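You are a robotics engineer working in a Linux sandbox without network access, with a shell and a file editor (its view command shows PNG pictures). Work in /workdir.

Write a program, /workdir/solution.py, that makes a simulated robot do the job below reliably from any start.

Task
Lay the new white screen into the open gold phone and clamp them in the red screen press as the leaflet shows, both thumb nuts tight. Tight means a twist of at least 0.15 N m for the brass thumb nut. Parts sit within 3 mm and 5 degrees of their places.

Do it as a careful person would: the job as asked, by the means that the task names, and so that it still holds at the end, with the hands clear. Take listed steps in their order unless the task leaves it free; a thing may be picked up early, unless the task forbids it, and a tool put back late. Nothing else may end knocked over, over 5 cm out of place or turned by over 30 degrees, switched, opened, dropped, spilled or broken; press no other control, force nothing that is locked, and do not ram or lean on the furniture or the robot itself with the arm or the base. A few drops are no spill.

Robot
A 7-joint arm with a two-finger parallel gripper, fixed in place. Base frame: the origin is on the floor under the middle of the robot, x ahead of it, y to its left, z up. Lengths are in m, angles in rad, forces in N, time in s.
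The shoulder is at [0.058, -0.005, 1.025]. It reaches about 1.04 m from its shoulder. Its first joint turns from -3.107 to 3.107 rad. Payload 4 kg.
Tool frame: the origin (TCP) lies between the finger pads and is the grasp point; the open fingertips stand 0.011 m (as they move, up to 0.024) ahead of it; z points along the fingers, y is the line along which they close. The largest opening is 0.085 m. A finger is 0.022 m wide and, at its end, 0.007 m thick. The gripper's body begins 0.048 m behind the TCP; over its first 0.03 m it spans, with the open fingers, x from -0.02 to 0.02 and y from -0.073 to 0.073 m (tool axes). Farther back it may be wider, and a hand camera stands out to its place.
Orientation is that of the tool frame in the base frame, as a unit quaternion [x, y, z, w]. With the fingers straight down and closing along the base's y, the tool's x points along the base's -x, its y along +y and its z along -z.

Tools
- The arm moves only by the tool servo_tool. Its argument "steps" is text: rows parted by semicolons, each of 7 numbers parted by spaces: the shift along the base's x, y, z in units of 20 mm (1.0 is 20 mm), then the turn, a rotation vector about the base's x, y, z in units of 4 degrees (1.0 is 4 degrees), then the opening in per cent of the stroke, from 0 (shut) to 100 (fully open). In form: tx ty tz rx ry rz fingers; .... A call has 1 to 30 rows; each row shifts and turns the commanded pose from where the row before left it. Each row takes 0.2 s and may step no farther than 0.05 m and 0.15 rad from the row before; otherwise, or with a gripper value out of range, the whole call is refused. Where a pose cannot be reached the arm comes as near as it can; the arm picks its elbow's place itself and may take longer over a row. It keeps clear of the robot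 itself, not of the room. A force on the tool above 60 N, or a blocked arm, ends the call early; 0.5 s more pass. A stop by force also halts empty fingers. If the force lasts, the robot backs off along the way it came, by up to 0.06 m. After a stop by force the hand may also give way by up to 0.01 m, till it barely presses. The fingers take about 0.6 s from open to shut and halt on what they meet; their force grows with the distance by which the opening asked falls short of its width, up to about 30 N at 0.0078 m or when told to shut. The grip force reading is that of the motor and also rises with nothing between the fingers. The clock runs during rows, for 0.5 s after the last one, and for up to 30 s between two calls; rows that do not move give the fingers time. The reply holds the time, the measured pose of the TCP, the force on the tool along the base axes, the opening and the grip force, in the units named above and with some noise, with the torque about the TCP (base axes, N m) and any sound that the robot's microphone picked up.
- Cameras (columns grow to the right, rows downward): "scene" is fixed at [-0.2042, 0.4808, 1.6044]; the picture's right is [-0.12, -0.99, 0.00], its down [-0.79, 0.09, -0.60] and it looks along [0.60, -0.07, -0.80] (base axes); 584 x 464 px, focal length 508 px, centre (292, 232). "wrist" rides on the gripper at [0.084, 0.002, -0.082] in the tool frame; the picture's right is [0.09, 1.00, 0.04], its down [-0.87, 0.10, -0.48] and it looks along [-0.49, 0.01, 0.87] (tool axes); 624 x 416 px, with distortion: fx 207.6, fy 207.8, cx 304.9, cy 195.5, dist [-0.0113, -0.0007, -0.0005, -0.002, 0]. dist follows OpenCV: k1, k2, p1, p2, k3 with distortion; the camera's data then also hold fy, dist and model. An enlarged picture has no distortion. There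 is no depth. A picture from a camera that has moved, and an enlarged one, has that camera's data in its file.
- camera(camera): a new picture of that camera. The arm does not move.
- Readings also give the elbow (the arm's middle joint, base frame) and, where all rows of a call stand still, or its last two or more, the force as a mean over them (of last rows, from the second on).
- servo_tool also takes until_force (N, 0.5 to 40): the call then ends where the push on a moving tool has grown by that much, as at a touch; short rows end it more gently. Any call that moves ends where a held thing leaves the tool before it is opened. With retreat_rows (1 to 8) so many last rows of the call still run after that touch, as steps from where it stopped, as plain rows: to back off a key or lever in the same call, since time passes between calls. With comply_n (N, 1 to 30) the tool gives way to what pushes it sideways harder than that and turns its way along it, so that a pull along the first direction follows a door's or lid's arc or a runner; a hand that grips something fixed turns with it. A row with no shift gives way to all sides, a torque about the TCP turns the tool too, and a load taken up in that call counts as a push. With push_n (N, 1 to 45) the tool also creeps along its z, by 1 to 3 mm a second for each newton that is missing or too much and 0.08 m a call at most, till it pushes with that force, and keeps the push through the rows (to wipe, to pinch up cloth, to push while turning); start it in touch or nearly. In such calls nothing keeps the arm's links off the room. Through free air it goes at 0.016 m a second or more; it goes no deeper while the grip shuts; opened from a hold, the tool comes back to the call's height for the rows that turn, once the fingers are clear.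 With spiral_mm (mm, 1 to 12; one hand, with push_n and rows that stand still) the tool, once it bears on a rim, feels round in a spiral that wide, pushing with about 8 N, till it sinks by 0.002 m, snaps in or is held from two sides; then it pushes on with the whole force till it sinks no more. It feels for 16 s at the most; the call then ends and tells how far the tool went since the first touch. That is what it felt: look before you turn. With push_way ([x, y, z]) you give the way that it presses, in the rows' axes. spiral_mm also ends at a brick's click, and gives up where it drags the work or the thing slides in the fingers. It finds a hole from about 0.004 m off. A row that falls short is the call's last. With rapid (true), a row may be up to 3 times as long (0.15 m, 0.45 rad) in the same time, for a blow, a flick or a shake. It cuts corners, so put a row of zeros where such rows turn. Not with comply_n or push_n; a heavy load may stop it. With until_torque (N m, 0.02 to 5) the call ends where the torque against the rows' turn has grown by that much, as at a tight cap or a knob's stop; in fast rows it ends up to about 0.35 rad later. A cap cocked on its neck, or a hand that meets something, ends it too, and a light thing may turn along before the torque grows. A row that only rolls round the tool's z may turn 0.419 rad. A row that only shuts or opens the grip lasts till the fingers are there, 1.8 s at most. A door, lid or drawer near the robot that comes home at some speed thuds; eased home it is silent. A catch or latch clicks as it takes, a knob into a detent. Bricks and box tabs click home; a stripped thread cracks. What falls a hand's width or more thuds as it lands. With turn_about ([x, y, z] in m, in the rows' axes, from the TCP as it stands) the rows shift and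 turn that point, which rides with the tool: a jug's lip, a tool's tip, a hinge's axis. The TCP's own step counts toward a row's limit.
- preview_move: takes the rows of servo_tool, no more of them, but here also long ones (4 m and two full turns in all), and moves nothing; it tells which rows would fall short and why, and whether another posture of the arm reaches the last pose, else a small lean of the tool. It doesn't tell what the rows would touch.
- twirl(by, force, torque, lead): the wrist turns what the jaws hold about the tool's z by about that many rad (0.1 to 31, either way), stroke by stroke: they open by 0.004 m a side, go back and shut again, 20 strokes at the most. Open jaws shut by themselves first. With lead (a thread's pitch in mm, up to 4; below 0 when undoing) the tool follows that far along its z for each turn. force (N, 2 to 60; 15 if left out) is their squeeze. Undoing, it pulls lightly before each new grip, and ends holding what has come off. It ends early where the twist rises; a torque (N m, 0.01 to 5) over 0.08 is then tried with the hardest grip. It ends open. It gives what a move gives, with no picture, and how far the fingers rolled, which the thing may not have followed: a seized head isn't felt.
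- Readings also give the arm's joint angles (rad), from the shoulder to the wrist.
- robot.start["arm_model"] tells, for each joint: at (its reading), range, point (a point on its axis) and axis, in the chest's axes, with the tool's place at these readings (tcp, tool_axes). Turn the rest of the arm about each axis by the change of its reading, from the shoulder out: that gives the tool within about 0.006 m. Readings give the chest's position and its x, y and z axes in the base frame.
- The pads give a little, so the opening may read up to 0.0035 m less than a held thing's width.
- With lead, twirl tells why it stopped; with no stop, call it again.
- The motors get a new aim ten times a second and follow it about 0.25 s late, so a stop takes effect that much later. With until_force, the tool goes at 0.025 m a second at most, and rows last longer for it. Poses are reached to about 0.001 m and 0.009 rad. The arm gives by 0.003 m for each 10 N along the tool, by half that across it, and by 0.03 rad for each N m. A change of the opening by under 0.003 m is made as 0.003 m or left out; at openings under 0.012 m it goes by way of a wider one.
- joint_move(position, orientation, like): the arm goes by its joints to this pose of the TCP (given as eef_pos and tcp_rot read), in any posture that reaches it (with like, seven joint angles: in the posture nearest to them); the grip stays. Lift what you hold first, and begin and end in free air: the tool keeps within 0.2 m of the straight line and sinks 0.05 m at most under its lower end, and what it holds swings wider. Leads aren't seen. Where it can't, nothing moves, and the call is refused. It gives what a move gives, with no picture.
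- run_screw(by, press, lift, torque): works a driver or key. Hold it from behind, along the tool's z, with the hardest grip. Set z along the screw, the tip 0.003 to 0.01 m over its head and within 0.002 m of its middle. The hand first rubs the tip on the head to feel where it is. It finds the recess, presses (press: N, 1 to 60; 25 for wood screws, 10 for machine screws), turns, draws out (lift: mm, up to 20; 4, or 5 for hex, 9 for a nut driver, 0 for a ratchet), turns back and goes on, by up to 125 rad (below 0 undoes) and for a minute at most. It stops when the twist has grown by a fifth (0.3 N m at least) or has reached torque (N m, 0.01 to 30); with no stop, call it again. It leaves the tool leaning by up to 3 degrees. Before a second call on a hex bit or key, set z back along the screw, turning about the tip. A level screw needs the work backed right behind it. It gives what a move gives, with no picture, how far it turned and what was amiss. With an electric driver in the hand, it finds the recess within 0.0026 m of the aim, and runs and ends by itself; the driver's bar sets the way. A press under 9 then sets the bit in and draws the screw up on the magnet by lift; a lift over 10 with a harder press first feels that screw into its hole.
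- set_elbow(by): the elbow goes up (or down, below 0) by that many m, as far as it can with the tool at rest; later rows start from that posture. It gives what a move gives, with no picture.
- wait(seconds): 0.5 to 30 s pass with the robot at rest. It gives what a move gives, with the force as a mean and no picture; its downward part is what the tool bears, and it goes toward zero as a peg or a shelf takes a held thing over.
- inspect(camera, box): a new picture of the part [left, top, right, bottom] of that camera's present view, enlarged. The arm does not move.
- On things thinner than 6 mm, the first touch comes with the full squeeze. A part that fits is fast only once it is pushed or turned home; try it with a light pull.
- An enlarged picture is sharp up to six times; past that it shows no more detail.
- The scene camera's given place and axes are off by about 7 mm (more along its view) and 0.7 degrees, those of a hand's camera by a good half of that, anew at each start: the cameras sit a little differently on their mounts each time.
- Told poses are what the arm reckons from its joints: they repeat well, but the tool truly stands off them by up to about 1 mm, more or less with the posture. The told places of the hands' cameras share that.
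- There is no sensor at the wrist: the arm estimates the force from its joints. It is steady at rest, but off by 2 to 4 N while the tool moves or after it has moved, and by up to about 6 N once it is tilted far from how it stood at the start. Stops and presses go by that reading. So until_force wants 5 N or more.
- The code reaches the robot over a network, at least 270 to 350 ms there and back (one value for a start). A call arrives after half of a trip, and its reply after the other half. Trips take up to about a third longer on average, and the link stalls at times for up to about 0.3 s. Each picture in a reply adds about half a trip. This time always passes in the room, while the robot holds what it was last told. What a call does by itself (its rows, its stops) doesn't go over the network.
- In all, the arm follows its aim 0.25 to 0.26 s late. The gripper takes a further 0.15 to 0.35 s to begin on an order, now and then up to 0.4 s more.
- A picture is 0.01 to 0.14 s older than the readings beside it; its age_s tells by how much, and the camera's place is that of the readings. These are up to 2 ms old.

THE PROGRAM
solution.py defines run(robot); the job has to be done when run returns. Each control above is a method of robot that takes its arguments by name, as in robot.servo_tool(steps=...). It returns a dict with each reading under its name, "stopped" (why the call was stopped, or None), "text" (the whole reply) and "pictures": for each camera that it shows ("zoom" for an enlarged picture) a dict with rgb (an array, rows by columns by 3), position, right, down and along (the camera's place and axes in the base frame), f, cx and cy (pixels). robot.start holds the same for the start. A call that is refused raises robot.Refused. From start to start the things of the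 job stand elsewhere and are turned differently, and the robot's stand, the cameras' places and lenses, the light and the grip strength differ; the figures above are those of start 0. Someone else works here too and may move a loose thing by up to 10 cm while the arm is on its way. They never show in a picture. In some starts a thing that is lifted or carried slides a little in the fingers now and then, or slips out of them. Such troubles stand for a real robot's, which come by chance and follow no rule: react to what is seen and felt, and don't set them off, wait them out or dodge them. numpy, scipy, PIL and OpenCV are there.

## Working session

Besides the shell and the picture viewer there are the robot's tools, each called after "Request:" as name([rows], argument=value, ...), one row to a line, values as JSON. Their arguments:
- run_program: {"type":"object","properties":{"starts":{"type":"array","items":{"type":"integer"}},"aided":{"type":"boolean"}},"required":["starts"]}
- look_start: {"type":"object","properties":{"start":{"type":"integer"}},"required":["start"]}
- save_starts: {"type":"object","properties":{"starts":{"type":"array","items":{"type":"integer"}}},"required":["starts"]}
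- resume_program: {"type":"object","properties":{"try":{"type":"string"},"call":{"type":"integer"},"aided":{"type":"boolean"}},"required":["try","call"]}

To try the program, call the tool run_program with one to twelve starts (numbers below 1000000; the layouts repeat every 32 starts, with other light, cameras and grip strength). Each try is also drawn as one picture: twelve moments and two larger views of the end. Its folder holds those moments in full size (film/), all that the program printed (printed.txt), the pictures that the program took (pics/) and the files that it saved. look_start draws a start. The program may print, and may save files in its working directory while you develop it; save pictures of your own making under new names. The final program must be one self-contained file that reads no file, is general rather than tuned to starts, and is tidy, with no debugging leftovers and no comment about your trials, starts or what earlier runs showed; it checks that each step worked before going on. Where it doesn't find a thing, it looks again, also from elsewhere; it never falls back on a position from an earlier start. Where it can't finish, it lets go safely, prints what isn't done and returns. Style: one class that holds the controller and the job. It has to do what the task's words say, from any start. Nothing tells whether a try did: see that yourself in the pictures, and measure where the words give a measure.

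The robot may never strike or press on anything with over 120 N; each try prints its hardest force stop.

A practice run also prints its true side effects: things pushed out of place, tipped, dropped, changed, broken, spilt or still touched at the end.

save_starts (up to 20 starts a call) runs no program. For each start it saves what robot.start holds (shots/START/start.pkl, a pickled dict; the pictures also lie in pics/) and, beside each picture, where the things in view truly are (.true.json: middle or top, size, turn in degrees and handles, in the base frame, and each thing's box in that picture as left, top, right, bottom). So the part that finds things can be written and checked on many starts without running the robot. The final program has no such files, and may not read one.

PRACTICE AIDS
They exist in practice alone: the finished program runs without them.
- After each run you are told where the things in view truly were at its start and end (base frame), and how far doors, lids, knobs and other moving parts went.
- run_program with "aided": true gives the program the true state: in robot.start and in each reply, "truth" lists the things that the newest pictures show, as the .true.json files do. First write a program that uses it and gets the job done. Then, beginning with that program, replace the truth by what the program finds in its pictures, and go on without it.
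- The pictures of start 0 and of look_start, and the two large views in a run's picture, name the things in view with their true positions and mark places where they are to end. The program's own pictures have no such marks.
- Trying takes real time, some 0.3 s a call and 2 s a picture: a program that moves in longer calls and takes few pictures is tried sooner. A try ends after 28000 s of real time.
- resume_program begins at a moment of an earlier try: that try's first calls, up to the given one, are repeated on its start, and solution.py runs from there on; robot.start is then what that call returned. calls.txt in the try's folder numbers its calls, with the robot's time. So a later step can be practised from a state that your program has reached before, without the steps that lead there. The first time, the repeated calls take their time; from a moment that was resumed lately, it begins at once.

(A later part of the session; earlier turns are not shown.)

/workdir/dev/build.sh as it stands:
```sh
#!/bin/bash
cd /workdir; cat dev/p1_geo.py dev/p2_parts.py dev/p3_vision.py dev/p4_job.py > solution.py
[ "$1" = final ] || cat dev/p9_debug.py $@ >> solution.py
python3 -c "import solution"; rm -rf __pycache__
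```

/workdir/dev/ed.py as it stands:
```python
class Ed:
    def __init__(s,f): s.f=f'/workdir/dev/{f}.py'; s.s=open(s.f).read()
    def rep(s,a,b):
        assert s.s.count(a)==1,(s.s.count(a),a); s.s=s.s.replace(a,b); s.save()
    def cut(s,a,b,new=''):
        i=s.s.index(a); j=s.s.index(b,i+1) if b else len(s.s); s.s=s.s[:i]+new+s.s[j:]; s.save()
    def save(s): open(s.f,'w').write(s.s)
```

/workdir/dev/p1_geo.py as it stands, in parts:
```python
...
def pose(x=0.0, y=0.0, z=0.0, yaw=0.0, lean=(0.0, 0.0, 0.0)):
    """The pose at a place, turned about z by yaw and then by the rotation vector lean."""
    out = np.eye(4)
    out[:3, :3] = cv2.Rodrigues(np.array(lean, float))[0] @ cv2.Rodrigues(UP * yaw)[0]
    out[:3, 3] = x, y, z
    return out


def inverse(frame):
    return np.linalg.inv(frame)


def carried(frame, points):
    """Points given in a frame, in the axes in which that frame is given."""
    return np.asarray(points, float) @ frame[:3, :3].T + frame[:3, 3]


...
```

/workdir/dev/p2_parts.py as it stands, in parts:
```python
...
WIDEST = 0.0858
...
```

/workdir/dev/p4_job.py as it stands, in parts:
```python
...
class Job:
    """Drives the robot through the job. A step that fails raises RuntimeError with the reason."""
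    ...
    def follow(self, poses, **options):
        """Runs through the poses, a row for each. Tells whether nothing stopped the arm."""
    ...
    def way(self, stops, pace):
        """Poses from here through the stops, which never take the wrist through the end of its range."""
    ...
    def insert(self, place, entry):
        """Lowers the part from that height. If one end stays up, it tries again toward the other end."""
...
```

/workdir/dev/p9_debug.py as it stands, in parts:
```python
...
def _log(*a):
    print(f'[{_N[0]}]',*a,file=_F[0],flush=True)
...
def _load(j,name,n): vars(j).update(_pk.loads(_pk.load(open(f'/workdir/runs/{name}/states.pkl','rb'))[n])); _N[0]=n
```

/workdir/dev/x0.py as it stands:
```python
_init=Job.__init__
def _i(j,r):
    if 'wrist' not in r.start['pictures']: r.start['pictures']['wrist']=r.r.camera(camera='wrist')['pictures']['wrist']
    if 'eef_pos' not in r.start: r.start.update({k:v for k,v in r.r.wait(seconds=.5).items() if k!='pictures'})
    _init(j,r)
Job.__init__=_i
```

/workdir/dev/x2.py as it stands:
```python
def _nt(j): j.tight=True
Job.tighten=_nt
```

View /workdir/v/a.png

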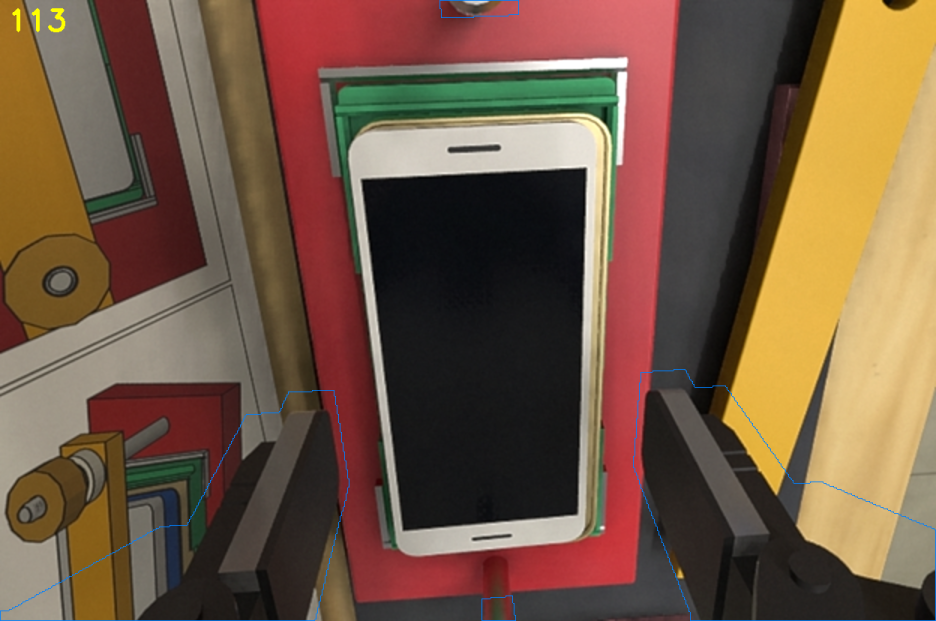

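```bash
cd /workdir; cat > /tmp/a.py <<'E'
import sys; sys.path.insert(0,'/workdir/dev')
from util import *
for run in sys.argv[1:]:
    S=pickle.load(open(f'runs/{run}/states.pkl','rb')); s=pickle.loads(S[max(S)])
    for d in pickle.load(open(f'runs/{run}/views.pkl','rb')):
        if 70<d['n']<115: print(d['n'],(d['pose']-d['tool']@s['mount']@s['correction'])[:3,3]@s['press'][:3,:3]*1e3,end='; ')
    print()
E
python3 /tmp/a.py 028_start31 027_start31; grep '^      \.\(8[2-9]\|9[0-3]\) ' runs/027_start31/dbg.txt | cut -c1-150;  grep '^      \.' runs/028_start31/dbg.txt | cut -c1-80|head -16; cat runs/027_start31/pics/$(ls runs/027_start31/pics | grep json | sed -n 30p)
```

```text
86 [ 0.11 -0.04  0.7 ]; 89 [ 0.2  -0.21 -0.03]; 92 [ 0.    0.09 -0.03]; 95 [-0.46 -0.62  0.5 ]; 98 [-0.33 -0.52 -0.48]; 101 [0.23 0.16 0.55]; 104 [-0.13 -0.38  0.5 ]; 107 [-0.03 -0.08  0.1 ]; 
73 [ 0.48  0.14 -0.06]; 75 [ 0.45 -0.14  0.42]; 77 [ 0.09 -0.15  0.57]; 83 [ 0.12 -0.08 -0.19]; 85 [-0.33 -0.3  -0.02]; 87 [-0.17  0.21  0.28]; 90 [-0.22 -0.01 -0.01]; 93 [-0.43 -0.1  -0.12]; 95 [ 0.35 -0.23 -0.18]; 97 [-0.28 -0.32 -0.22]; 103 [-0.07 -0.37  0.28]; 105 [-0.15 -0.41  0.58]; 107 [-0.02 -0.2  -0.15]; 110 [-0.08 -0.22  0.01]; 113 [-0.27 -0.29  0.52]; 
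      .82 servo_tool  t151.2 p[283.8 534.7 820.2] F[-0.1, 0.9, 0.4] M[-0.11, -0.25, 0.06] w52.4 g19.6 j7 -0.881
      .84 servo_tool  t157.9 p[507.2 300.3 846.2] F[0.6, -1.2, -0.5] M[0.08, -0.01, 0.12] w52.4 g19.4 j7 -1.705
      .86 servo_tool  t159.7 p[508.  300.1 846.1] F[1.1, -1.5, -0.5] M[0.13, 0.07, 0.08] w52.4 g19.6 j7 -1.703
      .88 servo_tool  t161.6 p[508.  300.3 830.2] F[0.6, -0.5, -0.2] M[0.08, 0.06, 0.04] w52.4 g19.7 j7 -1.709
      .89 servo_tool {'until_force': 6.0} t163.5 p[508.6 300.5 822.4] F[-0.9, -1.0, 4.6] M[0.0, -0.01, 0.22] w52.4 g19.5 j7 -1.71
      .91 servo_tool  t166.0 p[508.6 300.5 822.4] F[-0.2, -0.6, 0.8] M[0.03, -0.07, 0.21] w63.6 g0.0 j7 -1.71
      .92 servo_tool  t167.6 p[508.1 300.2 845.5] F[0.1, -1.1, -1.4] M[0.0, -0.11, -0.02] w63.6 g0.1 j7 -1.698
      .84 servo_tool  t156.7 p[421.7 359.9 884.6] F[1.1, 0.8, 0.0] M[-0.19, -0.0
      .85 servo_tool  t160.1 p[283.6 535.1 839.9] F[-0.6, -1.1, -1.7] M[0.05, -0
      .87 servo_tool  t164.1 p[421.7 359.4 884.8] F[-0.4, -0.3, -0.6] M[-0.1, -0
      .88 servo_tool  t167.5 p[284.1 534.7 840.5] F[-0.1, -1.1, -0.5] M[0.03, -0
      .90 servo_tool  t172.3 p[422.5 359.7 884.7] F[0.7, -0.7, -0.2] M[-0.09, -0
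      .91 servo_tool  t176.6 p[283.  534.6 840.2] F[0.5, -0.7, 0.3] M[0.07, -0.0
      .93 servo_tool  t180.5 p[421.2 360.1 884.2] F[0.7, -1.7, 0.0] M[0.21, 0.04
      .94 servo_tool  t184.2 p[283.3 534.4 840.2] F[-0.6, 0.1, 0.8] M[-0.08, -0.
      .96 servo_tool  t188.2 p[420.5 359.4 884.8] F[1.7, -0.1, -0.3] M[-0.2, 0.0
      .97 servo_tool  t191.6 p[283.8 535.4 841.1] F[0.5, -0.7, 0.3] M[0.05, -0.0
      .99 servo_tool  t196.4 p[421.4 359.7 884.3] F[-0.1, -0.4, -1.2] M[-0.07, -
      .100 servo_tool  t199.9 p[282.7 534.8 839.6] F[0.2, -0.8, 0.2] M[0.0, -0.2
      .102 servo_tool  t203.8 p[422.2 359.8 884.7] F[0.2, -0.6, -0.1] M[-0.01, -
      .103 servo_tool  t207.3 p[284.6 534.3 839.5] F[-0.3, 0.8, 0.0] M[-0.15, -0
      .105 servo_tool  t211.2 p[422.7 358.7 884.2] F[0.2, -1.1, 0.3] M[0.15, -0.
      .106 servo_tool  t214.7 p[284.3 534.3 839.8] F[-0.2, 0.0, -0.9] M[-0.09, -
{"position": [0.3453, 0.5807, 0.9034], "right": [0.6867, -0.7268, 0.0079], "down": [-0.6807, -0.6392, 0.358], "along": [-0.2552, -0.2512, -0.9337], "f": 367.2, "cx": 340.6, "cy": 176.3, "age_s": 0.025}
```

```bash
cd /workdir; cat > dev/x1.py <<'E'
def _x(j):
    _load(j,'027_start31',83); r=j.robot; g=100*j.opening/WIDEST
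    def go(v,n,z): return r.servo_tool(steps=';'.join([f'{v[0]} {v[1]} {v[2]} 0 0 0 {g}']*n+[f'0 0 0 0 0 0 {g}']*z))
    go((0,0,.5),3,5); p0=np.array(r.wait(seconds=2)['eef_pos'])
    for z,a in ((1,.5),(4,.5),(1,.02),(4,.02)):
      for i in range(5):
        go((a,-a,a),3,1); o=[go((-a,a,-a),3,z)]+[r.wait(seconds=.5) for _ in range(3)]
        _log('S',z,a,*[(np.array(x['eef_pos'])-p0)*1e3 for x in o])
Job.run=_x
E
dev/build.sh dev/x0.py dev/x1.py
```

```text
(no output)
```

Request:
resume_program(try="027_start31", call=83)

```text
start 31: the program ran to its end; ended at 308 s after 103 calls; force stops 0; side effects: sp screen is still touched; picture: runs/029_start31/film.png
truly, at the start (base frame, m): green silicone mould middle [0.39, 0.402, 0.786], turned 39.0 degrees; open gold phone middle [0.576, 0.153, 0.785], turned -134.0 degrees; new white screen middle [0.284, 0.534, 0.782], turned 41.0 degrees; blue foam pad middle [0.335, 0.47, 0.785], turned 30.0 degrees; silver pressure plate middle [0.636, 0.092, 0.784], turned 56.0 degrees; yellow cross bar middle [0.444, 0.247, 0.785], turned -51.0 degrees; white washer middle [0.704, 0.071, 0.784], turned 145.0 degrees; white washer middle [0.735, 0.035, 0.784], turned 99.0 degrees; brass thumb nut middle [0.398, 0.227, 0.776], turned 174.0 degrees; brass thumb nut middle [0.695, -0.01, 0.781], turned 28.0 degrees; long black board middle [0.487, 0.282, 0.775], turned -51.0 degrees; red screen press middle [0.508, 0.3, 0.812], turned -51.0 degrees
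truly, at the end (base frame, m): green silicone mould middle [0.509, 0.299, 0.794], turned -51.0 degrees; open gold phone middle [0.509, 0.299, 0.798], turned -51.0 degrees; new white screen middle [0.284, 0.535, 0.832], turned 41.0 degrees; blue foam pad middle [0.335, 0.47, 0.785], turned 30.0 degrees; yellow cross bar middle [0.444, 0.247, 0.785], turned -51.0 degrees; brass thumb nut middle [0.398, 0.227, 0.776], turned 174.0 degrees; brass thumb nut middle [0.695, -0.01, 0.781], turned 28.0 degrees; white phone middle [0.413, 0.66, 0.772], turned 39.0 degrees; charger lead plug middle [0.356, 0.795, 0.771], turned 39.0 degrees; charger lead middle [0.436, 0.774, 0.771]; warming plate dial middle [0.521, 0.748, 0.804], turned to 159.3 degrees (shut 0.0, open 180.0); long black board middle [0.487, 0.282, 0.775], turned -51.0 degrees; red screen press middle [0.508, 0.3, 0.812], turned -51.0 degrees; leaflet middle [0.612, 0.429, 0.901], turned -51.0 degrees; screen warming plate middle [0.576, 0.816, 0.812], turned -51.0 degrees; battery tester middle [0.709, 0.635, 0.809], turned -51.0 degrees
truly, parts that move: warming plate dial turns from 0 (shut) to 180 (open) degrees: 159.3 at the start, 159.3 to 159.3 on the way, 159.3 at the end
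```

```bash
cd /workdir; grep '\] S' runs/029_start31/dbg.txt
```

```text
[90] S 1 0.5 [0.9 0.4 0. ] [ 0.9  0.3 -0.1] [ 0.9  0.3 -0.1] [ 0.9  0.3 -0.1]
[95] S 1 0.5 [ 0.7  0.  -0.1] [-0.3  0.4 -0.5] [-0.3  0.4 -0.5] [-0.3  0.4 -0.5]
[100] S 1 0.5 [ 0.3 -0.1 -0.7] [ 0.4 -0.2 -0.3] [ 0.4 -0.3 -0.3] [ 0.4 -0.3 -0.3]
[105] S 1 0.5 [0.  0.4 0. ] [0.  0.2 0.1] [0.  0.2 0.1] [0.  0.2 0.1]
[110] S 1 0.5 [ 0.3 -0.2  0.1] [ 0.4 -0.2  0.3] [ 0.4 -0.2  0.3] [ 0.3 -0.2  0.3]
[115] S 4 0.5 [ 0.3  0.3 -0.2] [ 0.4  0.3 -0.2] [ 0.4  0.3 -0.2] [ 0.3  0.3 -0.2]
[120] S 4 0.5 [ 0.3  0.1 -0.7] [ 0.4  0.2 -0.6] [ 0.4  0.2 -0.6] [ 0.4  0.2 -0.6]
[125] S 4 0.5 [ 0.8  0.3 -0.2] [ 0.8  0.2 -0.3] [ 0.8  0.2 -0.3] [ 0.8  0.3 -0.3]
[130] S 4 0.5 [ 0.1  0.2 -0.2] [ 0.1  0.2 -0.2] [ 0.1  0.2 -0.2] [ 0.1  0.2 -0.2]
[135] S 4 0.5 [-0.3  0.1 -0.3] [-0.3  0.  -0.2] [-0.2  0.  -0.2] [-0.3  0.  -0.2]
[140] S 1 0.02 [ 0.2 -0.4 -0.2] [ 0.2 -0.4 -0.2] [ 0.2 -0.4 -0.2] [ 0.2 -0.4 -0.2]
[145] S 1 0.02 [ 0.4 -0.3 -0.3] [ 0.5 -0.3 -0.2] [ 0.4 -0.3 -0.2] [ 0.5 -0.3 -0.2]
[150] S 1 0.02 [ 0.4  0.3 -0.3] [ 0.4  0.4 -0.3] [ 0.4  0.4 -0.3] [ 0.4  0.4 -0.3]
[155] S 1 0.02 [ 0.6 -0.3 -0.3] [ 0.6 -0.3 -0.4] [ 0.6 -0.3 -0.3] [ 0.6 -0.3 -0.3]
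[160] S 1 0.02 [ 0.5  0.3 -0.6] [ 0.6  0.3 -0.4] [ 0.6  0.3 -0.4] [ 0.6  0.3 -0.4]
[165] S 4 0.02 [ 0.3 -0.1 -0.4] [ 0.3 -0.1 -0.5] [ 0.3 -0.1 -0.5] [ 0.3 -0.1 -0.5]
[170] S 4 0.02 [ 0.8 -0.2 -0.3] [ 0.7 -0.2 -0.3] [ 0.8 -0.2 -0.3] [ 0.8 -0.2 -0.3]
[175] S 4 0.02 [0.6 0.6 0.2] [0.6 0.6 0. ] [0.6 0.6 0.1] [0.6 0.6 0.1]
[180] S 4 0.02 [ 0.3  0.5 -0.2] [ 0.3  0.5 -0.2] [ 0.3  0.5 -0.2] [ 0.3  0.5 -0.2]
[185] S 4 0.02 [0.3 0.5 0.1] [0.4 0.5 0.1] [0.4 0.5 0.1] [0.4 0.5 0.1]
```

```bash
cd /workdir; python3 - <<'E'
import sys; sys.path.insert(0,'dev')
from ed import Ed
e=Ed('p4_job')
e.rep('''        """Goes through free air."""
        if not self.follow(self.way(stops, pace) + [stops[-1]]):''','''        """Goes through free air and lets the arm settle."""
        if not self.follow(self.way(stops, pace) + [stops[-1]] * 4):''')
e.rep("TRIES = 6","TRIES = 10")
E
dev/build.sh dev/x2.py
```

```text
(no output)
```

Request:
run_program(starts=[1,3,7,10,11,15], aided=true)

```text
start 1: the program ran to its end; ended at 470 s after 242 calls; force stops 0; side effects: none; picture: runs/030_start1/film.png
truly, at the start (base frame, m): green silicone mould middle [0.308, 0.571, 0.781], turned 46.0 degrees; open gold phone middle [0.582, 0.31, 0.779], turned 68.0 degrees; new white screen middle [0.19, 0.69, 0.777], turned 69.0 degrees; blue foam pad middle [0.527, 0.376, 0.78], turned 60.0 degrees; silver pressure plate middle [0.252, 0.628, 0.779], turned 61.0 degrees; yellow cross bar middle [0.373, 0.425, 0.78], turned -44.0 degrees; white washer middle [0.65, 0.294, 0.778], turned 148.0 degrees; white washer middle [0.68, 0.261, 0.778], turned 150.0 degrees; brass thumb nut middle [0.591, 0.212, 0.776], turned 75.0 degrees; brass thumb nut middle [0.719,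 0.283, 0.776], turned 141.0 degrees; water bottle cap middle [0.816, 0.297, 0.93], turned -62.0 degrees; water bottle middle [0.816, 0.297, 0.849], turned -62.0 degrees
truly, at the end (base frame, m): green silicone mould middle [0.434, 0.487, 0.787], turned 136.0 degrees; open gold phone middle [0.435, 0.487, 0.791], turned -44.0 degrees; blue foam pad middle [0.433, 0.488, 0.799], turned 136.0 degrees; silver pressure plate middle [0.434, 0.488, 0.805], turned 136.0 degrees; yellow cross bar middle [0.434, 0.488, 0.812], turned -44.0 degrees; white washer middle [0.489, 0.433, 0.818], turned 146.0 degrees; white washer middle [0.379, 0.541, 0.818], turned 164.0 degrees; brass thumb nut middle [0.379, 0.541, 0.834], turned 90.0 degrees; brass thumb nut middle [0.489, 0.434, 0.834], turned 115.0 degrees; red screen press middle [0.434, 0.487, 0.804], turned -44.0 degrees; long black board middle [0.414, 0.467, 0.77], turned -44.0 degrees; leaflet middle [0.522, 0.627, 0.896], turned -44.0 degrees; screen cloth middle [0.765, 0.436, 0.764], its own corners [[0.658, 0.433, 0.764], [0.765, 0.332, 0.764], [0.869, 0.437, 0.764], [0.761, 0.538, 0.764]], 100% lying open; water bottle cap middle [0.816, 0.297, 0.93], turned -62.0 degrees; water bottle middle [0.816, 0.297, 0.849], turned -62.0 degrees; UV curing lamp middle [0.776, 0.714, 0.815], turned -44.0 degrees
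truly, parts that move: UV lamp start key slides from 0 (shut) to 1 (open) mm: -0 at the start, -0 to -0 on the way, -0 at the end; UV lamp drawer slides from 0 (shut) to 163 (open) mm: 0 at the start, 0 to 0 on the way, 0 at the end; ultrasonic bath start key slides from 0 (shut) to 1 (open) mm: -0 at the start, -0 to -0 on the way, -0 at the end; ultrasonic bath lid turns from 0 (shut) to 105 (open) degrees: -0 at the start, -0 to -0 on the way, -0 at the end; warming plate dial turns from 0 (shut) to 180 (open) degrees: 172.8 at the start, 172.8 to 172.8 on the way, 172.8 at the end; warming plate switch turns from -14 (shut) to 14 (open) degrees: -14 at the start, -14 to -14 on the way, -14 at the end
Done: all parts are in the press and both nuts are tight.

start 3: the program ran to its end; ended at 670 s after 327 calls; force stops 0; side effects: none; picture: runs/030_start3/film.png
truly, at the start (base frame, m): green silicone mould middle [0.453, 0.441, 0.77], turned 41.0 degrees; open gold phone middle [0.406, 0.504, 0.769], turned -133.0 degrees; new white screen middle [0.34, 0.568, 0.767], turned 51.0 degrees; blue foam pad middle [0.64, 0.201, 0.769], turned -129.0 degrees; silver pressure plate middle [0.713, 0.142, 0.768], turned -142.0 degrees; yellow cross bar middle [0.519, 0.274, 0.769], turned 127.0 degrees; white washer middle [0.784, 0.118, 0.768], turned 140.0 degrees; white washer middle [0.816, 0.088, 0.768], turned -66.0 degrees; brass thumb nut middle [0.683, 0.028, 0.76], turned 73.0 degrees; brass thumb nut middle [0.57, 0.15, 0.76], turned 156.0 degrees
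truly, at the end (base frame, m): green silicone mould middle [0.578, 0.341, 0.778], turned -49.0 degrees; open gold phone middle [0.579, 0.341, 0.783], turned -49.0 degrees; new white screen middle [0.579, 0.342, 0.786], turned 131.0 degrees; blue foam pad middle [0.578, 0.342, 0.791], turned -49.0 degrees; silver pressure plate middle [0.578, 0.343, 0.798], turned 131.0 degrees; yellow cross bar middle [0.578, 0.342, 0.806], turned 131.0 degrees; white washer middle [0.632, 0.278, 0.812], turned 144.0 degrees; white washer middle [0.523, 0.405, 0.812], turned -63.0 degrees; brass thumb nut middle [0.523, 0.405, 0.829], turned 85.0 degrees; brass thumb nut middle [0.633, 0.278, 0.829], turned 146.0 degrees; red screen press middle [0.578, 0.342, 0.797], turned -49.0 degrees; long black board middle [0.557, 0.323, 0.759], turned -49.0 degrees; leaflet middle [0.676, 0.474, 0.886], turned -49.0 degrees; screen cloth middle [0.904, 0.265, 0.754], its own corners [[0.796, 0.27, 0.754], [0.896, 0.162, 0.754], [1.007, 0.259, 0.754], [0.907, 0.367, 0.754]], 100% lying open; UV curing lamp middle [0.935, 0.542, 0.804], turned -49.0 degrees
truly, parts that move: UV lamp drawer slides from 0 (shut) to 159 (open) mm: 0 at the start, 0 to 0 on the way, 0 at the end; warming plate switch turns from -14 (shut) to 14 (open) degrees: -14 at the start, -14 to -14 on the way, -14 at the end; ultrasonic bath lid turns from 0 (shut) to 105 (open) degrees: -0 at the start, -0 to -0 on the way, -0 at the end; ultrasonic bath start key slides from 0 (shut) to 1 (open) mm: -0 at the start, -0 to -0 on the way, -0 at the end; UV lamp start key slides from 0 (shut) to 1 (open) mm: -0 at the start, -0 to -0 on the way, -0 at the end; warming plate dial turns from 0 (shut) to 180 (open) degrees: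 120.2 at the start, 120.2 to 120.2 on the way, 120.2 at the end
Trouble in laying the new screen: it slipped from the fingers.
Trouble in laying the left washer: it slipped from the fingers.
Trouble in laying the right washer: it could not be measured.
Done: all parts are in the press and both nuts are tight.

start 7: the program ran to its end; ended at 614 s after 290 calls; force stops 0; side effects: none; picture: runs/030_start7/film.png
truly, at the start (base frame, m): green silicone mould middle [0.293, 0.518, 0.783], turned 43.0 degrees; open gold phone middle [0.57, 0.226, 0.782], turned -158.0 degrees; new white screen middle [0.177, 0.645, 0.78], turned -128.0 degrees; blue foam pad middle [0.508, 0.303, 0.782], turned 32.0 degrees; silver pressure plate middle [0.233, 0.58, 0.782], turned -135.0 degrees; yellow cross bar middle [0.361, 0.364, 0.782], turned -47.0 degrees; white washer middle [0.644, 0.203, 0.781], turned 107.0 degrees; white washer middle [0.671, 0.17, 0.781], turned -37.0 degrees; brass thumb nut middle [0.605, 0.102, 0.779], turned 118.0 degrees; brass thumb nut middle [0.757, 0.185, 0.773], turned 89.0 degrees; water bottle cap middle [0.857, 0.274, 0.933], turned -67.0 degrees; water bottle middle [0.857, 0.274, 0.852], turned -67.0 degrees; screen cloth middle [0.752, 0.357, 0.767], its own corners [[0.644, 0.359, 0.767], [0.748, 0.254, 0.767], [0.855, 0.355, 0.767], [0.751, 0.46, 0.767]], 100% lying open; red screen press middle [0.423, 0.422, 0.808], turned -47.0 degrees; long black board middle [0.402, 0.402, 0.772], turned -47.0 degrees
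truly, at the end (base frame, m): green silicone mould middle [0.423, 0.421, 0.79], turned 133.0 degrees; open gold phone middle [0.423, 0.421, 0.795], turned -47.0 degrees; blue foam pad middle [0.423, 0.421, 0.803], turned -47.0 degrees; silver pressure plate middle [0.423, 0.422, 0.809], turned -47.0 degrees; yellow cross bar middle [0.423, 0.422, 0.816], turned -47.0 degrees; white washer middle [0.477, 0.364, 0.823], turned 120.0 degrees; white washer middle [0.368, 0.479, 0.823], turned 21.0 degrees; brass thumb nut middle [0.368, 0.479, 0.839], turned 148.0 degrees; brass thumb nut middle [0.477, 0.364, 0.839], turned 88.0 degrees; red screen press middle [0.423, 0.422, 0.808], turned -47.0 degrees; long black board middle [0.402, 0.402, 0.772], turned -47.0 degrees; leaflet middle [0.516, 0.558, 0.899], turned -47.0 degrees; screen cloth middle [0.752, 0.357, 0.767], its own corners [[0.644, 0.359, 0.767], [0.748, 0.254, 0.767], [0.855, 0.355, 0.767], [0.751, 0.46, 0.767]], 100% lying open; water bottle cap middle [0.857, 0.274, 0.933], turned -67.0 degrees; water bottle middle [0.857, 0.274, 0.852], turned -67.0 degrees; UV curing lamp middle [0.778, 0.619, 0.815], turned -42.0 degrees
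truly, parts that move: UV lamp start key slides from 0 (shut) to 1 (open) mm: -0 at the start, -0 to -0 on the way, -0 at the end; UV lamp drawer slides from 0 (shut) to 154 (open) mm: 0 at the start, 0 to 0 on the way, 0 at the end; ultrasonic bath start key slides from 0 (shut) to 1 (open) mm: -0 at the start, -0 to -0 on the way, -0 at the end; warming plate switch turns from -14 (shut) to 14 (open) degrees: -14 at the start, -14 to -14 on the way, -14 at the end; warming plate dial turns from 0 (shut) to 180 (open) degrees: 85.7 at the start, 85.7 to 85.7 on the way, 85.7 at the end; ultrasonic bath lid turns from 0 (shut) to 105 (open) degrees: -0 at the start, -0 to -0 on the way, -0 at the end
Trouble in laying the silicone mould: it slipped from the fingers.
Trouble in laying the left thumb nut: it slipped from the fingers.
Done: all parts are in the press and both nuts are tight.

start 10: the program ran to its end; ended at 461 s after 237 calls; force stops 0; side effects: none; picture: runs/030_start10/film.png
truly, at the start (base frame, m): green silicone mould middle [0.27, 0.479, 0.781], turned 50.0 degrees; open gold phone middle [0.509, 0.279, 0.779], turned 62.0 degrees; new white screen middle [0.14, 0.594, 0.777], turned -153.0 degrees; blue foam pad middle [0.185, 0.515, 0.78], turned 39.0 degrees; silver pressure plate middle [0.578, 0.224, 0.779], turned -128.0 degrees; yellow cross bar middle [0.352, 0.334, 0.78], turned -40.0 degrees; white washer middle [0.648, 0.21, 0.778], turned -48.0 degrees; white washer middle [0.682, 0.182, 0.778], turned 137.0 degrees; brass thumb nut middle [0.579, 0.097, 0.771], turned 80.0 degrees; brass thumb nut middle [0.74, 0.243, 0.771], turned -136.0 degrees; long black board middle [0.39, 0.378, 0.77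], turned -40.0 degrees; red screen press middle [0.408, 0.4, 0.805], turned -40.0 degrees; leaflet middle [0.486, 0.546, 0.897], turned -40.0 degrees
truly, at the end (base frame, m): green silicone mould middle [0.409, 0.4, 0.787], turned -40.0 degrees; open gold phone middle [0.409, 0.4, 0.792], turned -40.0 degrees; blue foam pad middle [0.41, 0.4, 0.8], turned -40.0 degrees; silver pressure plate middle [0.408, 0.402, 0.806], turned -40.0 degrees; yellow cross bar middle [0.409, 0.401, 0.813], turned -40.0 degrees; white washer middle [0.468, 0.35, 0.819], turned -45.0 degrees; white washer middle [0.348, 0.451, 0.819], turned 166.0 degrees; brass thumb nut middle [0.349, 0.451, 0.836], turned 88.0 degrees; brass thumb nut middle [0.468, 0.35, 0.836], turned -115.0 degrees; red screen press middle [0.409, 0.4, 0.805], turned -40.0 degrees; long black board middle [0.39, 0.378, 0.77], turned -40.0 degrees; leaflet middle [0.486, 0.546, 0.897], turned -40.0 degrees; UV lamp start key middle [0.705, 0.519, 0.843], slid to -0.0 (shut 0.0, open 0.001); screen cloth middle [0.742, 0.373, 0.765], its own corners [[0.635, 0.362, 0.765], [0.75, 0.269, 0.765], [0.845, 0.382, 0.765], [0.73, 0.474, 0.765]], 100% lying open; UV lamp drawer middle [0.696, 0.617, 0.783], slid to 0.0 (shut 0.0, open 0.159); UV curing lamp middle [0.717, 0.643, 0.815], turned -40.0 degrees
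truly, parts that move: UV lamp start key slides from 0 (shut) to 1 (open) mm: -0 at the start, -0 to -0 on the way, -0 at the end; UV lamp drawer slides from 0 (shut) to 159 (open) mm: 0 at the start, 0 to 0 on the way, 0 at the end; ultrasonic bath lid turns from 0 (shut) to 105 (open) degrees: -0 at the start, -0 to -0 on the way, -0 at the end; ultrasonic bath start key slides from 0 (shut) to 1 (open) mm: -0 at the start, -0 to -0 on the way, -0 at the end; warming plate dial turns from 0 (shut) to 180 (open) degrees: 168.5 at the start, 168.5 to 168.5 on the way, 168.5 at the end
Done: all parts are in the press and both nuts are tight.

start 11: the program ran to its end; ended at 550 s after 262 calls; force stops 0; side effects: none; picture: runs/030_start11/film.png
truly, at the start (base frame, m): green silicone mould middle [0.35, 0.557, 0.781], turned 46.0 degrees; open gold phone middle [0.29, 0.615, 0.779], turned -134.0 degrees; new white screen middle [0.227, 0.671, 0.777], turned -121.0 degrees; blue foam pad middle [0.559, 0.342, 0.78], turned 48.0 degrees; silver pressure plate middle [0.62, 0.293, 0.779], turned -140.0 degrees; yellow cross bar middle [0.417, 0.412, 0.78], turned -44.0 degrees; white washer middle [0.694, 0.28, 0.778], turned -58.0 degrees; white washer middle [0.726, 0.254, 0.778], turned -37.0 degrees; brass thumb nut middle [0.821, 0.221, 0.77], turned 63.0 degrees; brass thumb nut middle [0.498, 0.264, 0.77], turned 83.0 degrees
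truly, at the end (base frame, m): green silicone mould middle [0.478, 0.475, 0.789], turned 136.0 degrees; open gold phone middle [0.479, 0.475, 0.793], turned -44.0 degrees; blue foam pad middle [0.478, 0.476, 0.802], turned 136.0 degrees; silver pressure plate middle [0.478, 0.476, 0.809], turned 136.0 degrees; yellow cross bar middle [0.478, 0.476, 0.816], turned -44.0 degrees; white washer middle [0.416, 0.535, 0.823], turned -58.0 degrees; white washer middle [0.539, 0.416, 0.823], turned -37.0 degrees; brass thumb nut middle [0.539, 0.415, 0.841], turned 61.0 degrees; brass thumb nut middle [0.416, 0.535, 0.841], turned 91.0 degrees; red screen press middle [0.478, 0.475, 0.808], turned -44.0 degrees; long black board middle [0.457, 0.454, 0.769], turned -44.0 degrees; leaflet middle [0.564, 0.615, 0.896], turned -44.0 degrees; screen cloth middle [0.808, 0.425, 0.764], its own corners [[0.701, 0.422, 0.764], [0.809, 0.322, 0.764], [0.912, 0.428, 0.764], [0.803, 0.528, 0.764]], 100% lying open; water bottle middle [0.928, 0.36, 0.849], turned -40.0 degrees
truly, parts that move: UV lamp start key slides from 0 (shut) to 1 (open) mm: -0 at the start, -0 to -0 on the way, -0 at the end; ultrasonic bath start key slides from 0 (shut) to 1 (open) mm: -0 at the start, -0 to -0 on the way, -0 at the end; warming plate dial turns from 0 (shut) to 180 (open) degrees: 19.4 at the start, 19.4 to 19.4 on the way, 19.4 at the end; warming plate switch turns from -14 (shut) to 14 (open) degrees: -14 at the start, -14 to -14 on the way, -14 at the end; ultrasonic bath lid turns from 0 (shut) to 105 (open) degrees: -0 at the start, -0 to -0 on the way, -0 at the end
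Trouble in laying the right washer: row 1 steps farther than a row can; nothing moved.
Done: all parts are in the press and both nuts are tight.

start 15: the program ran to its end; ended at 1151 s after 506 calls; force stops 0; side effects: none; picture: runs/030_start15/film.png
truly, at the start (base frame, m): green silicone mould middle [0.304, 0.568, 0.779], turned 42.0 degrees; open gold phone middle [0.514, 0.335, 0.777], turned 46.0 degrees; new white screen middle [0.184, 0.699, 0.775], turned -147.0 degrees; blue foam pad middle [0.569, 0.248, 0.778], turned -140.0 degrees; silver pressure plate middle [0.242, 0.638, 0.777], turned 50.0 degrees; yellow cross bar middle [0.367, 0.413, 0.778], turned -48.0 degrees; white washer middle [0.644, 0.246, 0.776], turned 152.0 degrees; white washer middle [0.673, 0.212, 0.776], turned -46.0 degrees; brass thumb nut middle [0.419, 0.289, 0.768], turned -24.0 degrees; brass thumb nut middle [0.623, 0.139, 0.774], turned -62.0 degrees
truly, at the end (base frame, m): green silicone mould middle [0.43, 0.469, 0.785], turned 132.0 degrees; open gold phone middle [0.43, 0.469, 0.789], turned -48.0 degrees; blue foam pad middle [0.429, 0.47, 0.797], turned -48.0 degrees; silver pressure plate middle [0.43, 0.47, 0.804], turned 132.0 degrees; yellow cross bar middle [0.43, 0.469, 0.81], turned -48.0 degrees; white washer middle [0.481, 0.411, 0.817], turned 161.0 degrees; white washer middle [0.377, 0.527, 0.817], turned -46.0 degrees; brass thumb nut middle [0.482, 0.411, 0.834], turned -29.0 degrees; brass thumb nut middle [0.378, 0.527, 0.834], turned -27.0 degrees; red screen press middle [0.43, 0.469, 0.802], turned -48.0 degrees; long black board middle [0.409, 0.451, 0.767], turned -48.0 degrees; leaflet middle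 [0.527, 0.603, 0.894], turned -48.0 degrees; screen cloth middle [0.757, 0.397, 0.762], its own corners [[0.649, 0.401, 0.762], [0.75, 0.293, 0.762], [0.86, 0.391, 0.762], [0.759, 0.499, 0.762]], 100% lying open; UV lamp start key middle [0.781, 0.562, 0.842], slid to -0.0 (shut 0.0, open 0.001); water bottle cap middle [0.81, 0.251, 0.928], turned -44.0 degrees; water bottle middle [0.81, 0.251, 0.847], turned -44.0 degrees
truly, parts that move: UV lamp start key slides from 0 (shut) to 1 (open) mm: -0 at the start, -0 to -0 on the way, -0 at the end; ultrasonic bath lid turns from 0 (shut) to 105 (open) degrees: -0 at the start, -0 to -0 on the way, -0 at the end; ultrasonic bath start key slides from 0 (shut) to 1 (open) mm: -0 at the start, -0 to -0 on the way, -0 at the end; warming plate switch turns from -14 (shut) to 14 (open) degrees: -14 at the start, -14 to -14 on the way, -14 at the end; warming plate dial turns from 0 (shut) to 180 (open) degrees: 127.7 at the start, 127.7 to 127.7 on the way, 127.7 at the end
Trouble in laying the foam pad: it slipped from the fingers.
Trouble in laying the pressure plate: it slipped from the fingers.
Trouble in laying the pressure plate: it slipped from the fingers.
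Trouble in laying the pressure plate: it slipped from the fingers.
Trouble in laying the pressure plate: the foam pad under it has to be looked at again.
Trouble in laying the foam pad: it slipped from the fingers.
Trouble in laying the foam pad: it slipped from the fingers.
Trouble in laying the foam pad: it slipped from the fingers.
Trouble in laying the foam pad: the arm was stopped: stopped in row 5: the held thing left the tool; the commanded pose is now the measured one.
Trouble in laying the right washer: it slipped from the fingers.
Done: all parts are in the press and both nuts are tight.
```

```bash
cd /workdir; cat > dev/tt.py <<'E'
import sys; sys.path.insert(0,'/workdir/dev')
from util import *
np.set_printoptions(precision=1)
NAMES=dict(mould='silicone',phone='gold phone',screen='white screen',pad='foam pad',plate='pressure plate',bar='cross bar',washer='washer',nut='thumb nut')
def load(run):
    T=pickle.load(open(f'{run}/truth.pkl','rb')); P=[t for _,_,ts in T for t in ts if t['name']=='red screen press'][-1]
    S=pickle.load(open(f'{run}/states.pkl','rb')); s=pickle.loads(S[max(S)]); F=s['press'].copy(); off=carried(inverse(F),P['centre'])[:2]*1e3; F[:2,3]=P['centre'][:2]
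    return T,F,s,off
if __name__=='__main__':
  for run in sorted(glob.glob(f'runs/{sys.argv[1]}')):
    T,F,s,off=load(run); print(run,'true press in my frame',off,'k',round(s['scale'],3))
    for kind in sys.argv[2:] or NAMES:
        last=None; out=[]
        for n,_,ts in T:
            for t in ts:
                if NAMES[kind] in t['name']:
                    p=carried(inverse(F),t['centre'])*1e3
                    if np.hypot(*p[:2])<8 and t['centre']!=last: out.append(f"{n}:{p}"); last=t['centre']
        print('  ',kind,*out[-5:])
E
python3 dev/tt.py '030_*' pad; grep -h 'FAIL\|END' runs/030_*/dbg.txt | cut -c1-120
```

```text
runs/030_start1 true press in my frame [-0.2  0.1] k 0.89
   pad 107:[-1.4  1.4 23.9] 108:[-2.1  0.7 17.9] 128:[-1.4  1.4 16.9] 130:[-0.7  0.7 17.9] 215:[-1.4  0.  17.9]
runs/030_start10 true press in my frame [0.9 0.2] k 0.901
   pad 124:[ 0.   0.  16.4] 125:[ 0.8  0.6 16.4] 126:[ 0.8  0.6 17.4] 146:[ 0.8  0.6 16.4] 147:[ 0.8  0.6 17.4]
runs/030_start11 true press in my frame [0.5 0.6] k 0.991
   pad 104:[-0.7  0.7 45.7] 106:[-1.4  0.  45.7] 108:[-0.7 -0.7 25.7] 109:[-0.7  0.7 18.7]
runs/030_start15 true press in my frame [0.5 0.8] k 0.902
   pad 342:[-1.4 -0.1 17.7] 360:[-2.2  0.6 17.7] 362:[-1.4 -0.1 17.7] 413:[-2.2  0.6 17.7] 452:[-1.4 -0.1 17.7]
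runs/030_start3 true press in my frame [-0.8  0.3] k 0.973
   pad 140:[-0.7 -0.8 26.1] 141:[ 0.   0.  18.1] 143:[ 0.   0.  19.1] 161:[-0.8  0.7 18.1] 162:[ 0.   0.  18.1]
runs/030_start7 true press in my frame [0.  0.6] k 0.923
   pad 156:[ 0.  0. 17.] 157:[ 0.7 -0.7 17. ] 158:[ 0.7 -0.7 18. ] 178:[ 0.7 -0.7 17. ] 179:[ 0.7 -0.7 18. ]
[242] END 468.8 cpu 31
[237] END 460.2 cpu 25
[186] FAIL move Traceback (most recent call last):
[261] END 548.6 cpu 41
[97] FAIL move it slipped from the fingers
[140] FAIL move it slipped from the fingers
[159] FAIL move it slipped from the fingers
[178] FAIL move it slipped from the fingers
[249] FAIL lay_next the foam pad under it has to be looked at again
[251] FAIL move it slipped from the fingers
[262] FAIL move it slipped from the fingers
[279] FAIL move it slipped from the fingers
[296] FAIL move it slipped from the fingers
[313] FAIL move the arm was stopped: stopped in row 5: the held thing left the tool; the commanded pose is now the measu
[314] FAIL move it slipped from the fingers
[425] FAIL move it slipped from the fingers
[506] END 1149.5 cpu 184
[91] FAIL move it slipped from the fingers
[197] FAIL move it slipped from the fingers
[253] FAIL approach it could not be measured
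[327] END 668.8 cpu 61
[37] FAIL move it slipped from the fingers
[232] FAIL move it slipped from the fingers
[290] END 612.6 cpu 70
```

```bash
cd /workdir; cat > dev/lg.sh <<'E'
#!/bin/bash
# lg.sh RUN FROM TO [raw]
awk -v a=$2 -v b=$3 -v raw=$4 '{ if (match($0,/^\[[0-9]+\]/)) n=substr($0,2,RLENGTH-2)+0; else if (match($0,/^      \.[0-9]+/)) {n=substr($0,8,RLENGTH-7)+0; if(!raw) next}; if(n>=a&&n<=b) print }' /workdir/runs/$1/dbg.txt | sed -e 's/; the commanded pose.*//; s/servo_tool//; s/ M\[[^]]*\]//; s/ j7.*//; s/  */ /g' | grep -v 'check_press\|-- let_go' | cut -c1-170
E
chmod +x dev/lg.sh; dev/lg.sh 030_start15 86 345 | grep -v '^ [wnb]\|survey'; dev/lg.sh 030_start11 178 186 raw | tail -22; dev/lg.sh 030_start3 222 262 | grep -v '^ nut'
```

```text
[88] measure screen [ 0. 0.2 14.1 -0.2 -0.3 0.1] q1.00
[88] -- lay_next pad
[90] measure pad [257.8 -44.3 2.4 -0.2 0.3 87.9] q1.00
[92] measure pad [257.9 -44.2 2.4 -0.2 0.2 87.9] q1.00
[96] > mean force: [-0.56, -0.35, 2.44] / stopped in row 2: the held thing left the tool
[97] > stopped in row 3: the held thing left the tool
[97] FAIL move it slipped from the fingers
[99] -- lay_next pad
 pad [257.6 -44.3 2.3 0. 0. 87.9] q1.00 
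 plate [-251. -27.6 0.3 -0.4 -0.5 98.2] q1.00 
[107] measure pad [257.4 -44.1 2.3 -0.2 0.3 88. ] q1.00
[109] measure pad [257.2 -44.1 2.4 -0.2 0.2 88. ] q1.00
[115] measure_held pad [ 0.1 0. 5.4 -0.1 0.8 0.1] q0.94 w43.5/44.4
[117] measure screen [ -0.2 0.4 14.4 -0. 0.1 -179.9] q1.00
[119] measure_held pad [-1.2 0.2 2.1 0.2 -0.2 -0. ] q1.00 w43.5/44.4
[121] measure_held pad [-1.8 0.2 2. 0.3 -0.1 -0. ] q0.99 w43.5/44.4
[125] feel [ 0.2 0.3 20.7 0.3 0.1 -179.9] False [0.6, 0.3, 6.0]
[126] measure_held pad [-1.3 0.5 2.4 0.2 -0.5 0.1] q0.93 w43.5/44.4
[129] measure pad [-0.7 -2.1 21.6 -0.3 0.8 0.1] q1.00
[129] -- lay_next plate
[131] measure plate [-251.1 -27.7 0.2 -0.1 0.1 98.1] q1.00
[133] measure plate [-250.9 -27.5 0.5 -0.1 -0. 98.1] q1.00
[139] measure_held plate [-0.3 -0. 5.8 -0.1 -0.3 0.2] q1.00 w53.2/53.2
[140] > stopped in row 4: the held thing left the tool
[140] FAIL move it slipped from the fingers
[142] -- lay_next plate
 plate [-250.8 -43.9 0.2 -0.2 -0.5 97.6] q0.99 
[150] measure plate [-250.9 -43.9 0.5 -0. 0.2 97.6] q1.00
[152] measure plate [-250.8 -43.8 0.4 -0.1 0.1 97.6] q1.00
[158] measure_held plate [-0.5 0.1 5.9 -0.2 0. -0.1] q1.00 w53.2/53.2
[159] > stopped in row 9: the held thing left the tool
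[159] FAIL move it slipped from the fingers
[161] -- lay_next plate
 plate [-160.5 -80.5 -2.3 9.8 -2.1 97.6] q1.00 
[169] measure plate [-160.9 -80.6 -1.4 11.3 0.1 98.1] q1.00
[171] measure plate [-161.3 -80.8 -1.1 11.2 -0.3 98.1] q1.00
[177] measure_held plate [-0.3 0.1 5.9 -0.4 0.3 -0.1] q0.96 w53.2/53.2
[178] > stopped in row 5: the held thing left the tool
[178] FAIL move it slipped from the fingers
[180] -- lay_next plate
 plate [-158.9 -45.9 11.2 0.9 3.6 89.9] q0.87 
[188] measure None
 plate [-202.7 -47.8 -2.7 -0.2 -1.3 90.1] q0.79
 plate [-101.3 -85.2 8.4 5.5 -26.2 88.5] q0.98 
[204] measure plate [-101.4 -84.6 3.4 -0.2 -22.7 89.4] q1.00
[206] measure plate [-101.7 -84.6 3.5 -0.4 -23.9 89.4] q1.00
[206] -- push_flat 
[212] measure plate [-114.7 -84.7 0.7 -0.4 -16.1 88.8] q1.00
[214] measure plate [-114.9 -84.9 0.7 -0.6 -17.1 88.9] q1.00
[214] -- push_flat 
[221] measure plate [-114.7 -85. 0.8 -0.6 -16.2 88.4] q1.00
[223] measure plate [-114.8 -85.2 0.6 -0.7 -17.1 88.4] q1.00
[223] -- push_flat 
[230] measure plate [-114.6 -84.3 0.5 -0.4 -16.1 89.2] q1.00
[232] measure plate [-114.9 -84.5 0.8 -0.5 -17.1 89.3] q1.00
[232] -- push_flat 
[239] measure plate [-114.9 -84.5 0.4 -0.5 -16.1 88.7] q1.00
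[241] measure plate [-115.1 -84.4 0.6 -0.6 -17.1 88.8] q1.00
[247] measure_held plate [-0.3 0. 5.3 -0.3 -0.1 -0. ] q1.00 w53.2/53.2
[249] measure pad [ -2.7 -1.9 21.7 -0.1 0.2 -179.9] q0.98
[249] FAIL lay_next the foam pad under it has to be looked at again
[251] > stopped in row 5: the held thing left the tool
[251] FAIL move it slipped from the fingers
[253] -- lay_next pad
[255] measure pad [ -6.1 9. 22.2 0.1 0.6 -179.3] q0.99
[257] measure pad [ -5.4 9.3 22.1 -0.3 1.1 -179.3] q1.00
[261] > mean force: [-0.64, -0.33, 1.76] / stopped in row 2: the held thing left the tool
[262] > stopped in row 4: the held thing left the tool
[262] FAIL move it slipped from the fingers
[264] -- lay_next pad
 plate [-80.9 -83. 8.4 0.1 -0.3 113.7] q1.00 
 pad [-7.7 8.7 21.1 -2.2 0.2 1. ] q1.00 
[272] measure pad [ -6. 8.1 21.9 0.2 0.9 -179. ] q0.98
[274] measure pad [ -6. 8.1 21.9 -0.3 1. -178.9] q0.99
[278] > mean force: [-0.45, -0.6, 2.18] / stopped in row 2: the held thing left the tool
[279] > mean force: [0.07, -1.33, -0.07] / stopped in row 7: the held thing left the tool
[279] FAIL move it slipped from the fingers
[281] -- lay_next pad
 plate [-81. -83.3 8.3 0.1 -0.4 113.7] q1.00 
 pad [-7.5 8. 21. -2.3 0.2 1.1] q1.00 
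[289] measure pad [-6.2 7.8 21.7 0.1 0.9 1.1] q0.98
[291] measure pad [-5.8 7.8 21.7 -0.2 1. 1.2] q0.99
[295] > mean force: [0.19, -0.84, 1.68] / stopped in row 2: the held thing left the tool
[296] > mean force: [-0.87, -0.8, -0.77] / stopped in row 5: the held thing left the tool
[296] FAIL move it slipped from the fingers
[298] -- lay_next pad
 plate [-81.3 -83.1 8.7 0.2 -0.3 113.7] q1.00 
 pad [-7.5 7.1 21.2 -1.2 0.5 1.6] q0.99
[306] measure pad [-6.2 6.3 22. 0.3 0.8 1.5] q0.99
[308] measure pad [-5.9 6.9 22. -0.3 1. 1.5] q0.99
[312] > mean force: [0.02, -0.52, 2.74] / stopped in row 2: the held thing left the tool
[313] > mean force: [0.08, 0.4, -0.77] / stopped in row 5: the held thing left the tool
[313] FAIL move the arm was stopped: stopped in row 5: the held thing left the tool
[314] FAIL move it slipped from the fingers
[316] -- lay_next pad
 plate [-81.3 -83. 8.8 0.2 -0.4 113.7] q1.00 
 pad [-7.3 6.5 21.1 -0.5 0.1 1.5] q0.98 
[324] measure pad [-6. 6.4 21.8 0.3 1. 1.5] q1.00
[326] measure pad [-5.7 6.6 21.8 -0.3 0.9 1.6] q1.00
[332] measure_held pad [ 0.2 0.1 5.7 0.3 0.5 180. ] q0.91 w44.4/44.4
[334] measure screen [ -0.5 -0.2 14.3 -0.3 0.1 -179.7] q0.99
[336] measure_held pad [ 0.1 0.2 6.2 0.4 0.4 179.9] q1.00 w44.4/44.4
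[340] feel [ 0.2 0.5 22. 0.2 0.2 -0. ] False [0.7, -1.2, 7.2]
[341] measure_held pad [ 0. 0.3 5.8 0.4 -0.1 -179.9] q0.91 w43.5/44.4
[344] measure pad [ 0.1 -0.2 21.8 -0.2 0.9 0.1] q0.99
[344] -- lay_next plate
 nut [423.2 56.4 -3.6 -1.4 8.8 135.6] q0.89 
 nut [-53.9 113.6 -0.3 -58. 12.8 176.5] q0.85
 .186 t398.4 p[257.1 567.3 909.7] F[0.5, -0.7, 2.3] w46.5 g0.1
[186] FAIL move Traceback (most recent call last):
 File "solution.py", line 1121, in f
 try: o=orig(j,*a,**k)
 ~~~~^^^^^^^^^^
 File "solution.py", line 529, in move
 if not self.follow(self.way(stops, pace) + [stops[-1]] * 4):
 ~~~~~~~~~~~^^^^^^^^^^^^^^^^^^^^^^^^^^^^^^^^^^^^^^^^^
 File "solution.py", line 492, in follow
 self.note(self.robot.(steps='; '.join(rows), **options))
 ~~~~~~~~~~~~~~~~~~~~~^^^^^^^^^^^^^^^^^^^^^^^^^^^^^^^^^^
 File "solution.py", line 1109, in f
 o=getattr(s.r,n)(**k); _N[0]+=1
 ~~~~~~~~~~~~^^
Refused: row 1 steps farther than a row can; nothing moved

[227] survey (None,) 
 washer [263.5 -20.1 -9.3 9.5 -13.4 -0.8] q0.85
[235] survey ('washer',) 
 washer [-363.4 79.7 52.5 -60.3 0.7 179.7] q1.00
[237] measure None
[243] survey (None,) 
 washer [264. -20.6 -6.8 5.2 -15.9 -6.8] q1.00 
[245] measure washer [264.5 -21. -3.7 0.1 29.4 93.7] q1.00
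[247] measure washer [243.2 -12.5 -21.9 -0. -41.9 -98.1] q1.00
[249] measure washer [260.5 -1.5 -5.9 0. -57.9 -95.6] q0.76
[251] measure washer [259.7 -0.7 -4.1 0.1 -78.5 -95.6] q0.76
[253] measure washer [ 249.7 12. -0.8 -81.5 0.1 -178.7] q0.73
[253] FAIL approach it could not be measured
[255] -- lay_next washer
[261] survey (None,) 
 washer [326.2 -63.8 -6.6 0.3 -0.1 0. ] q1.00 
```

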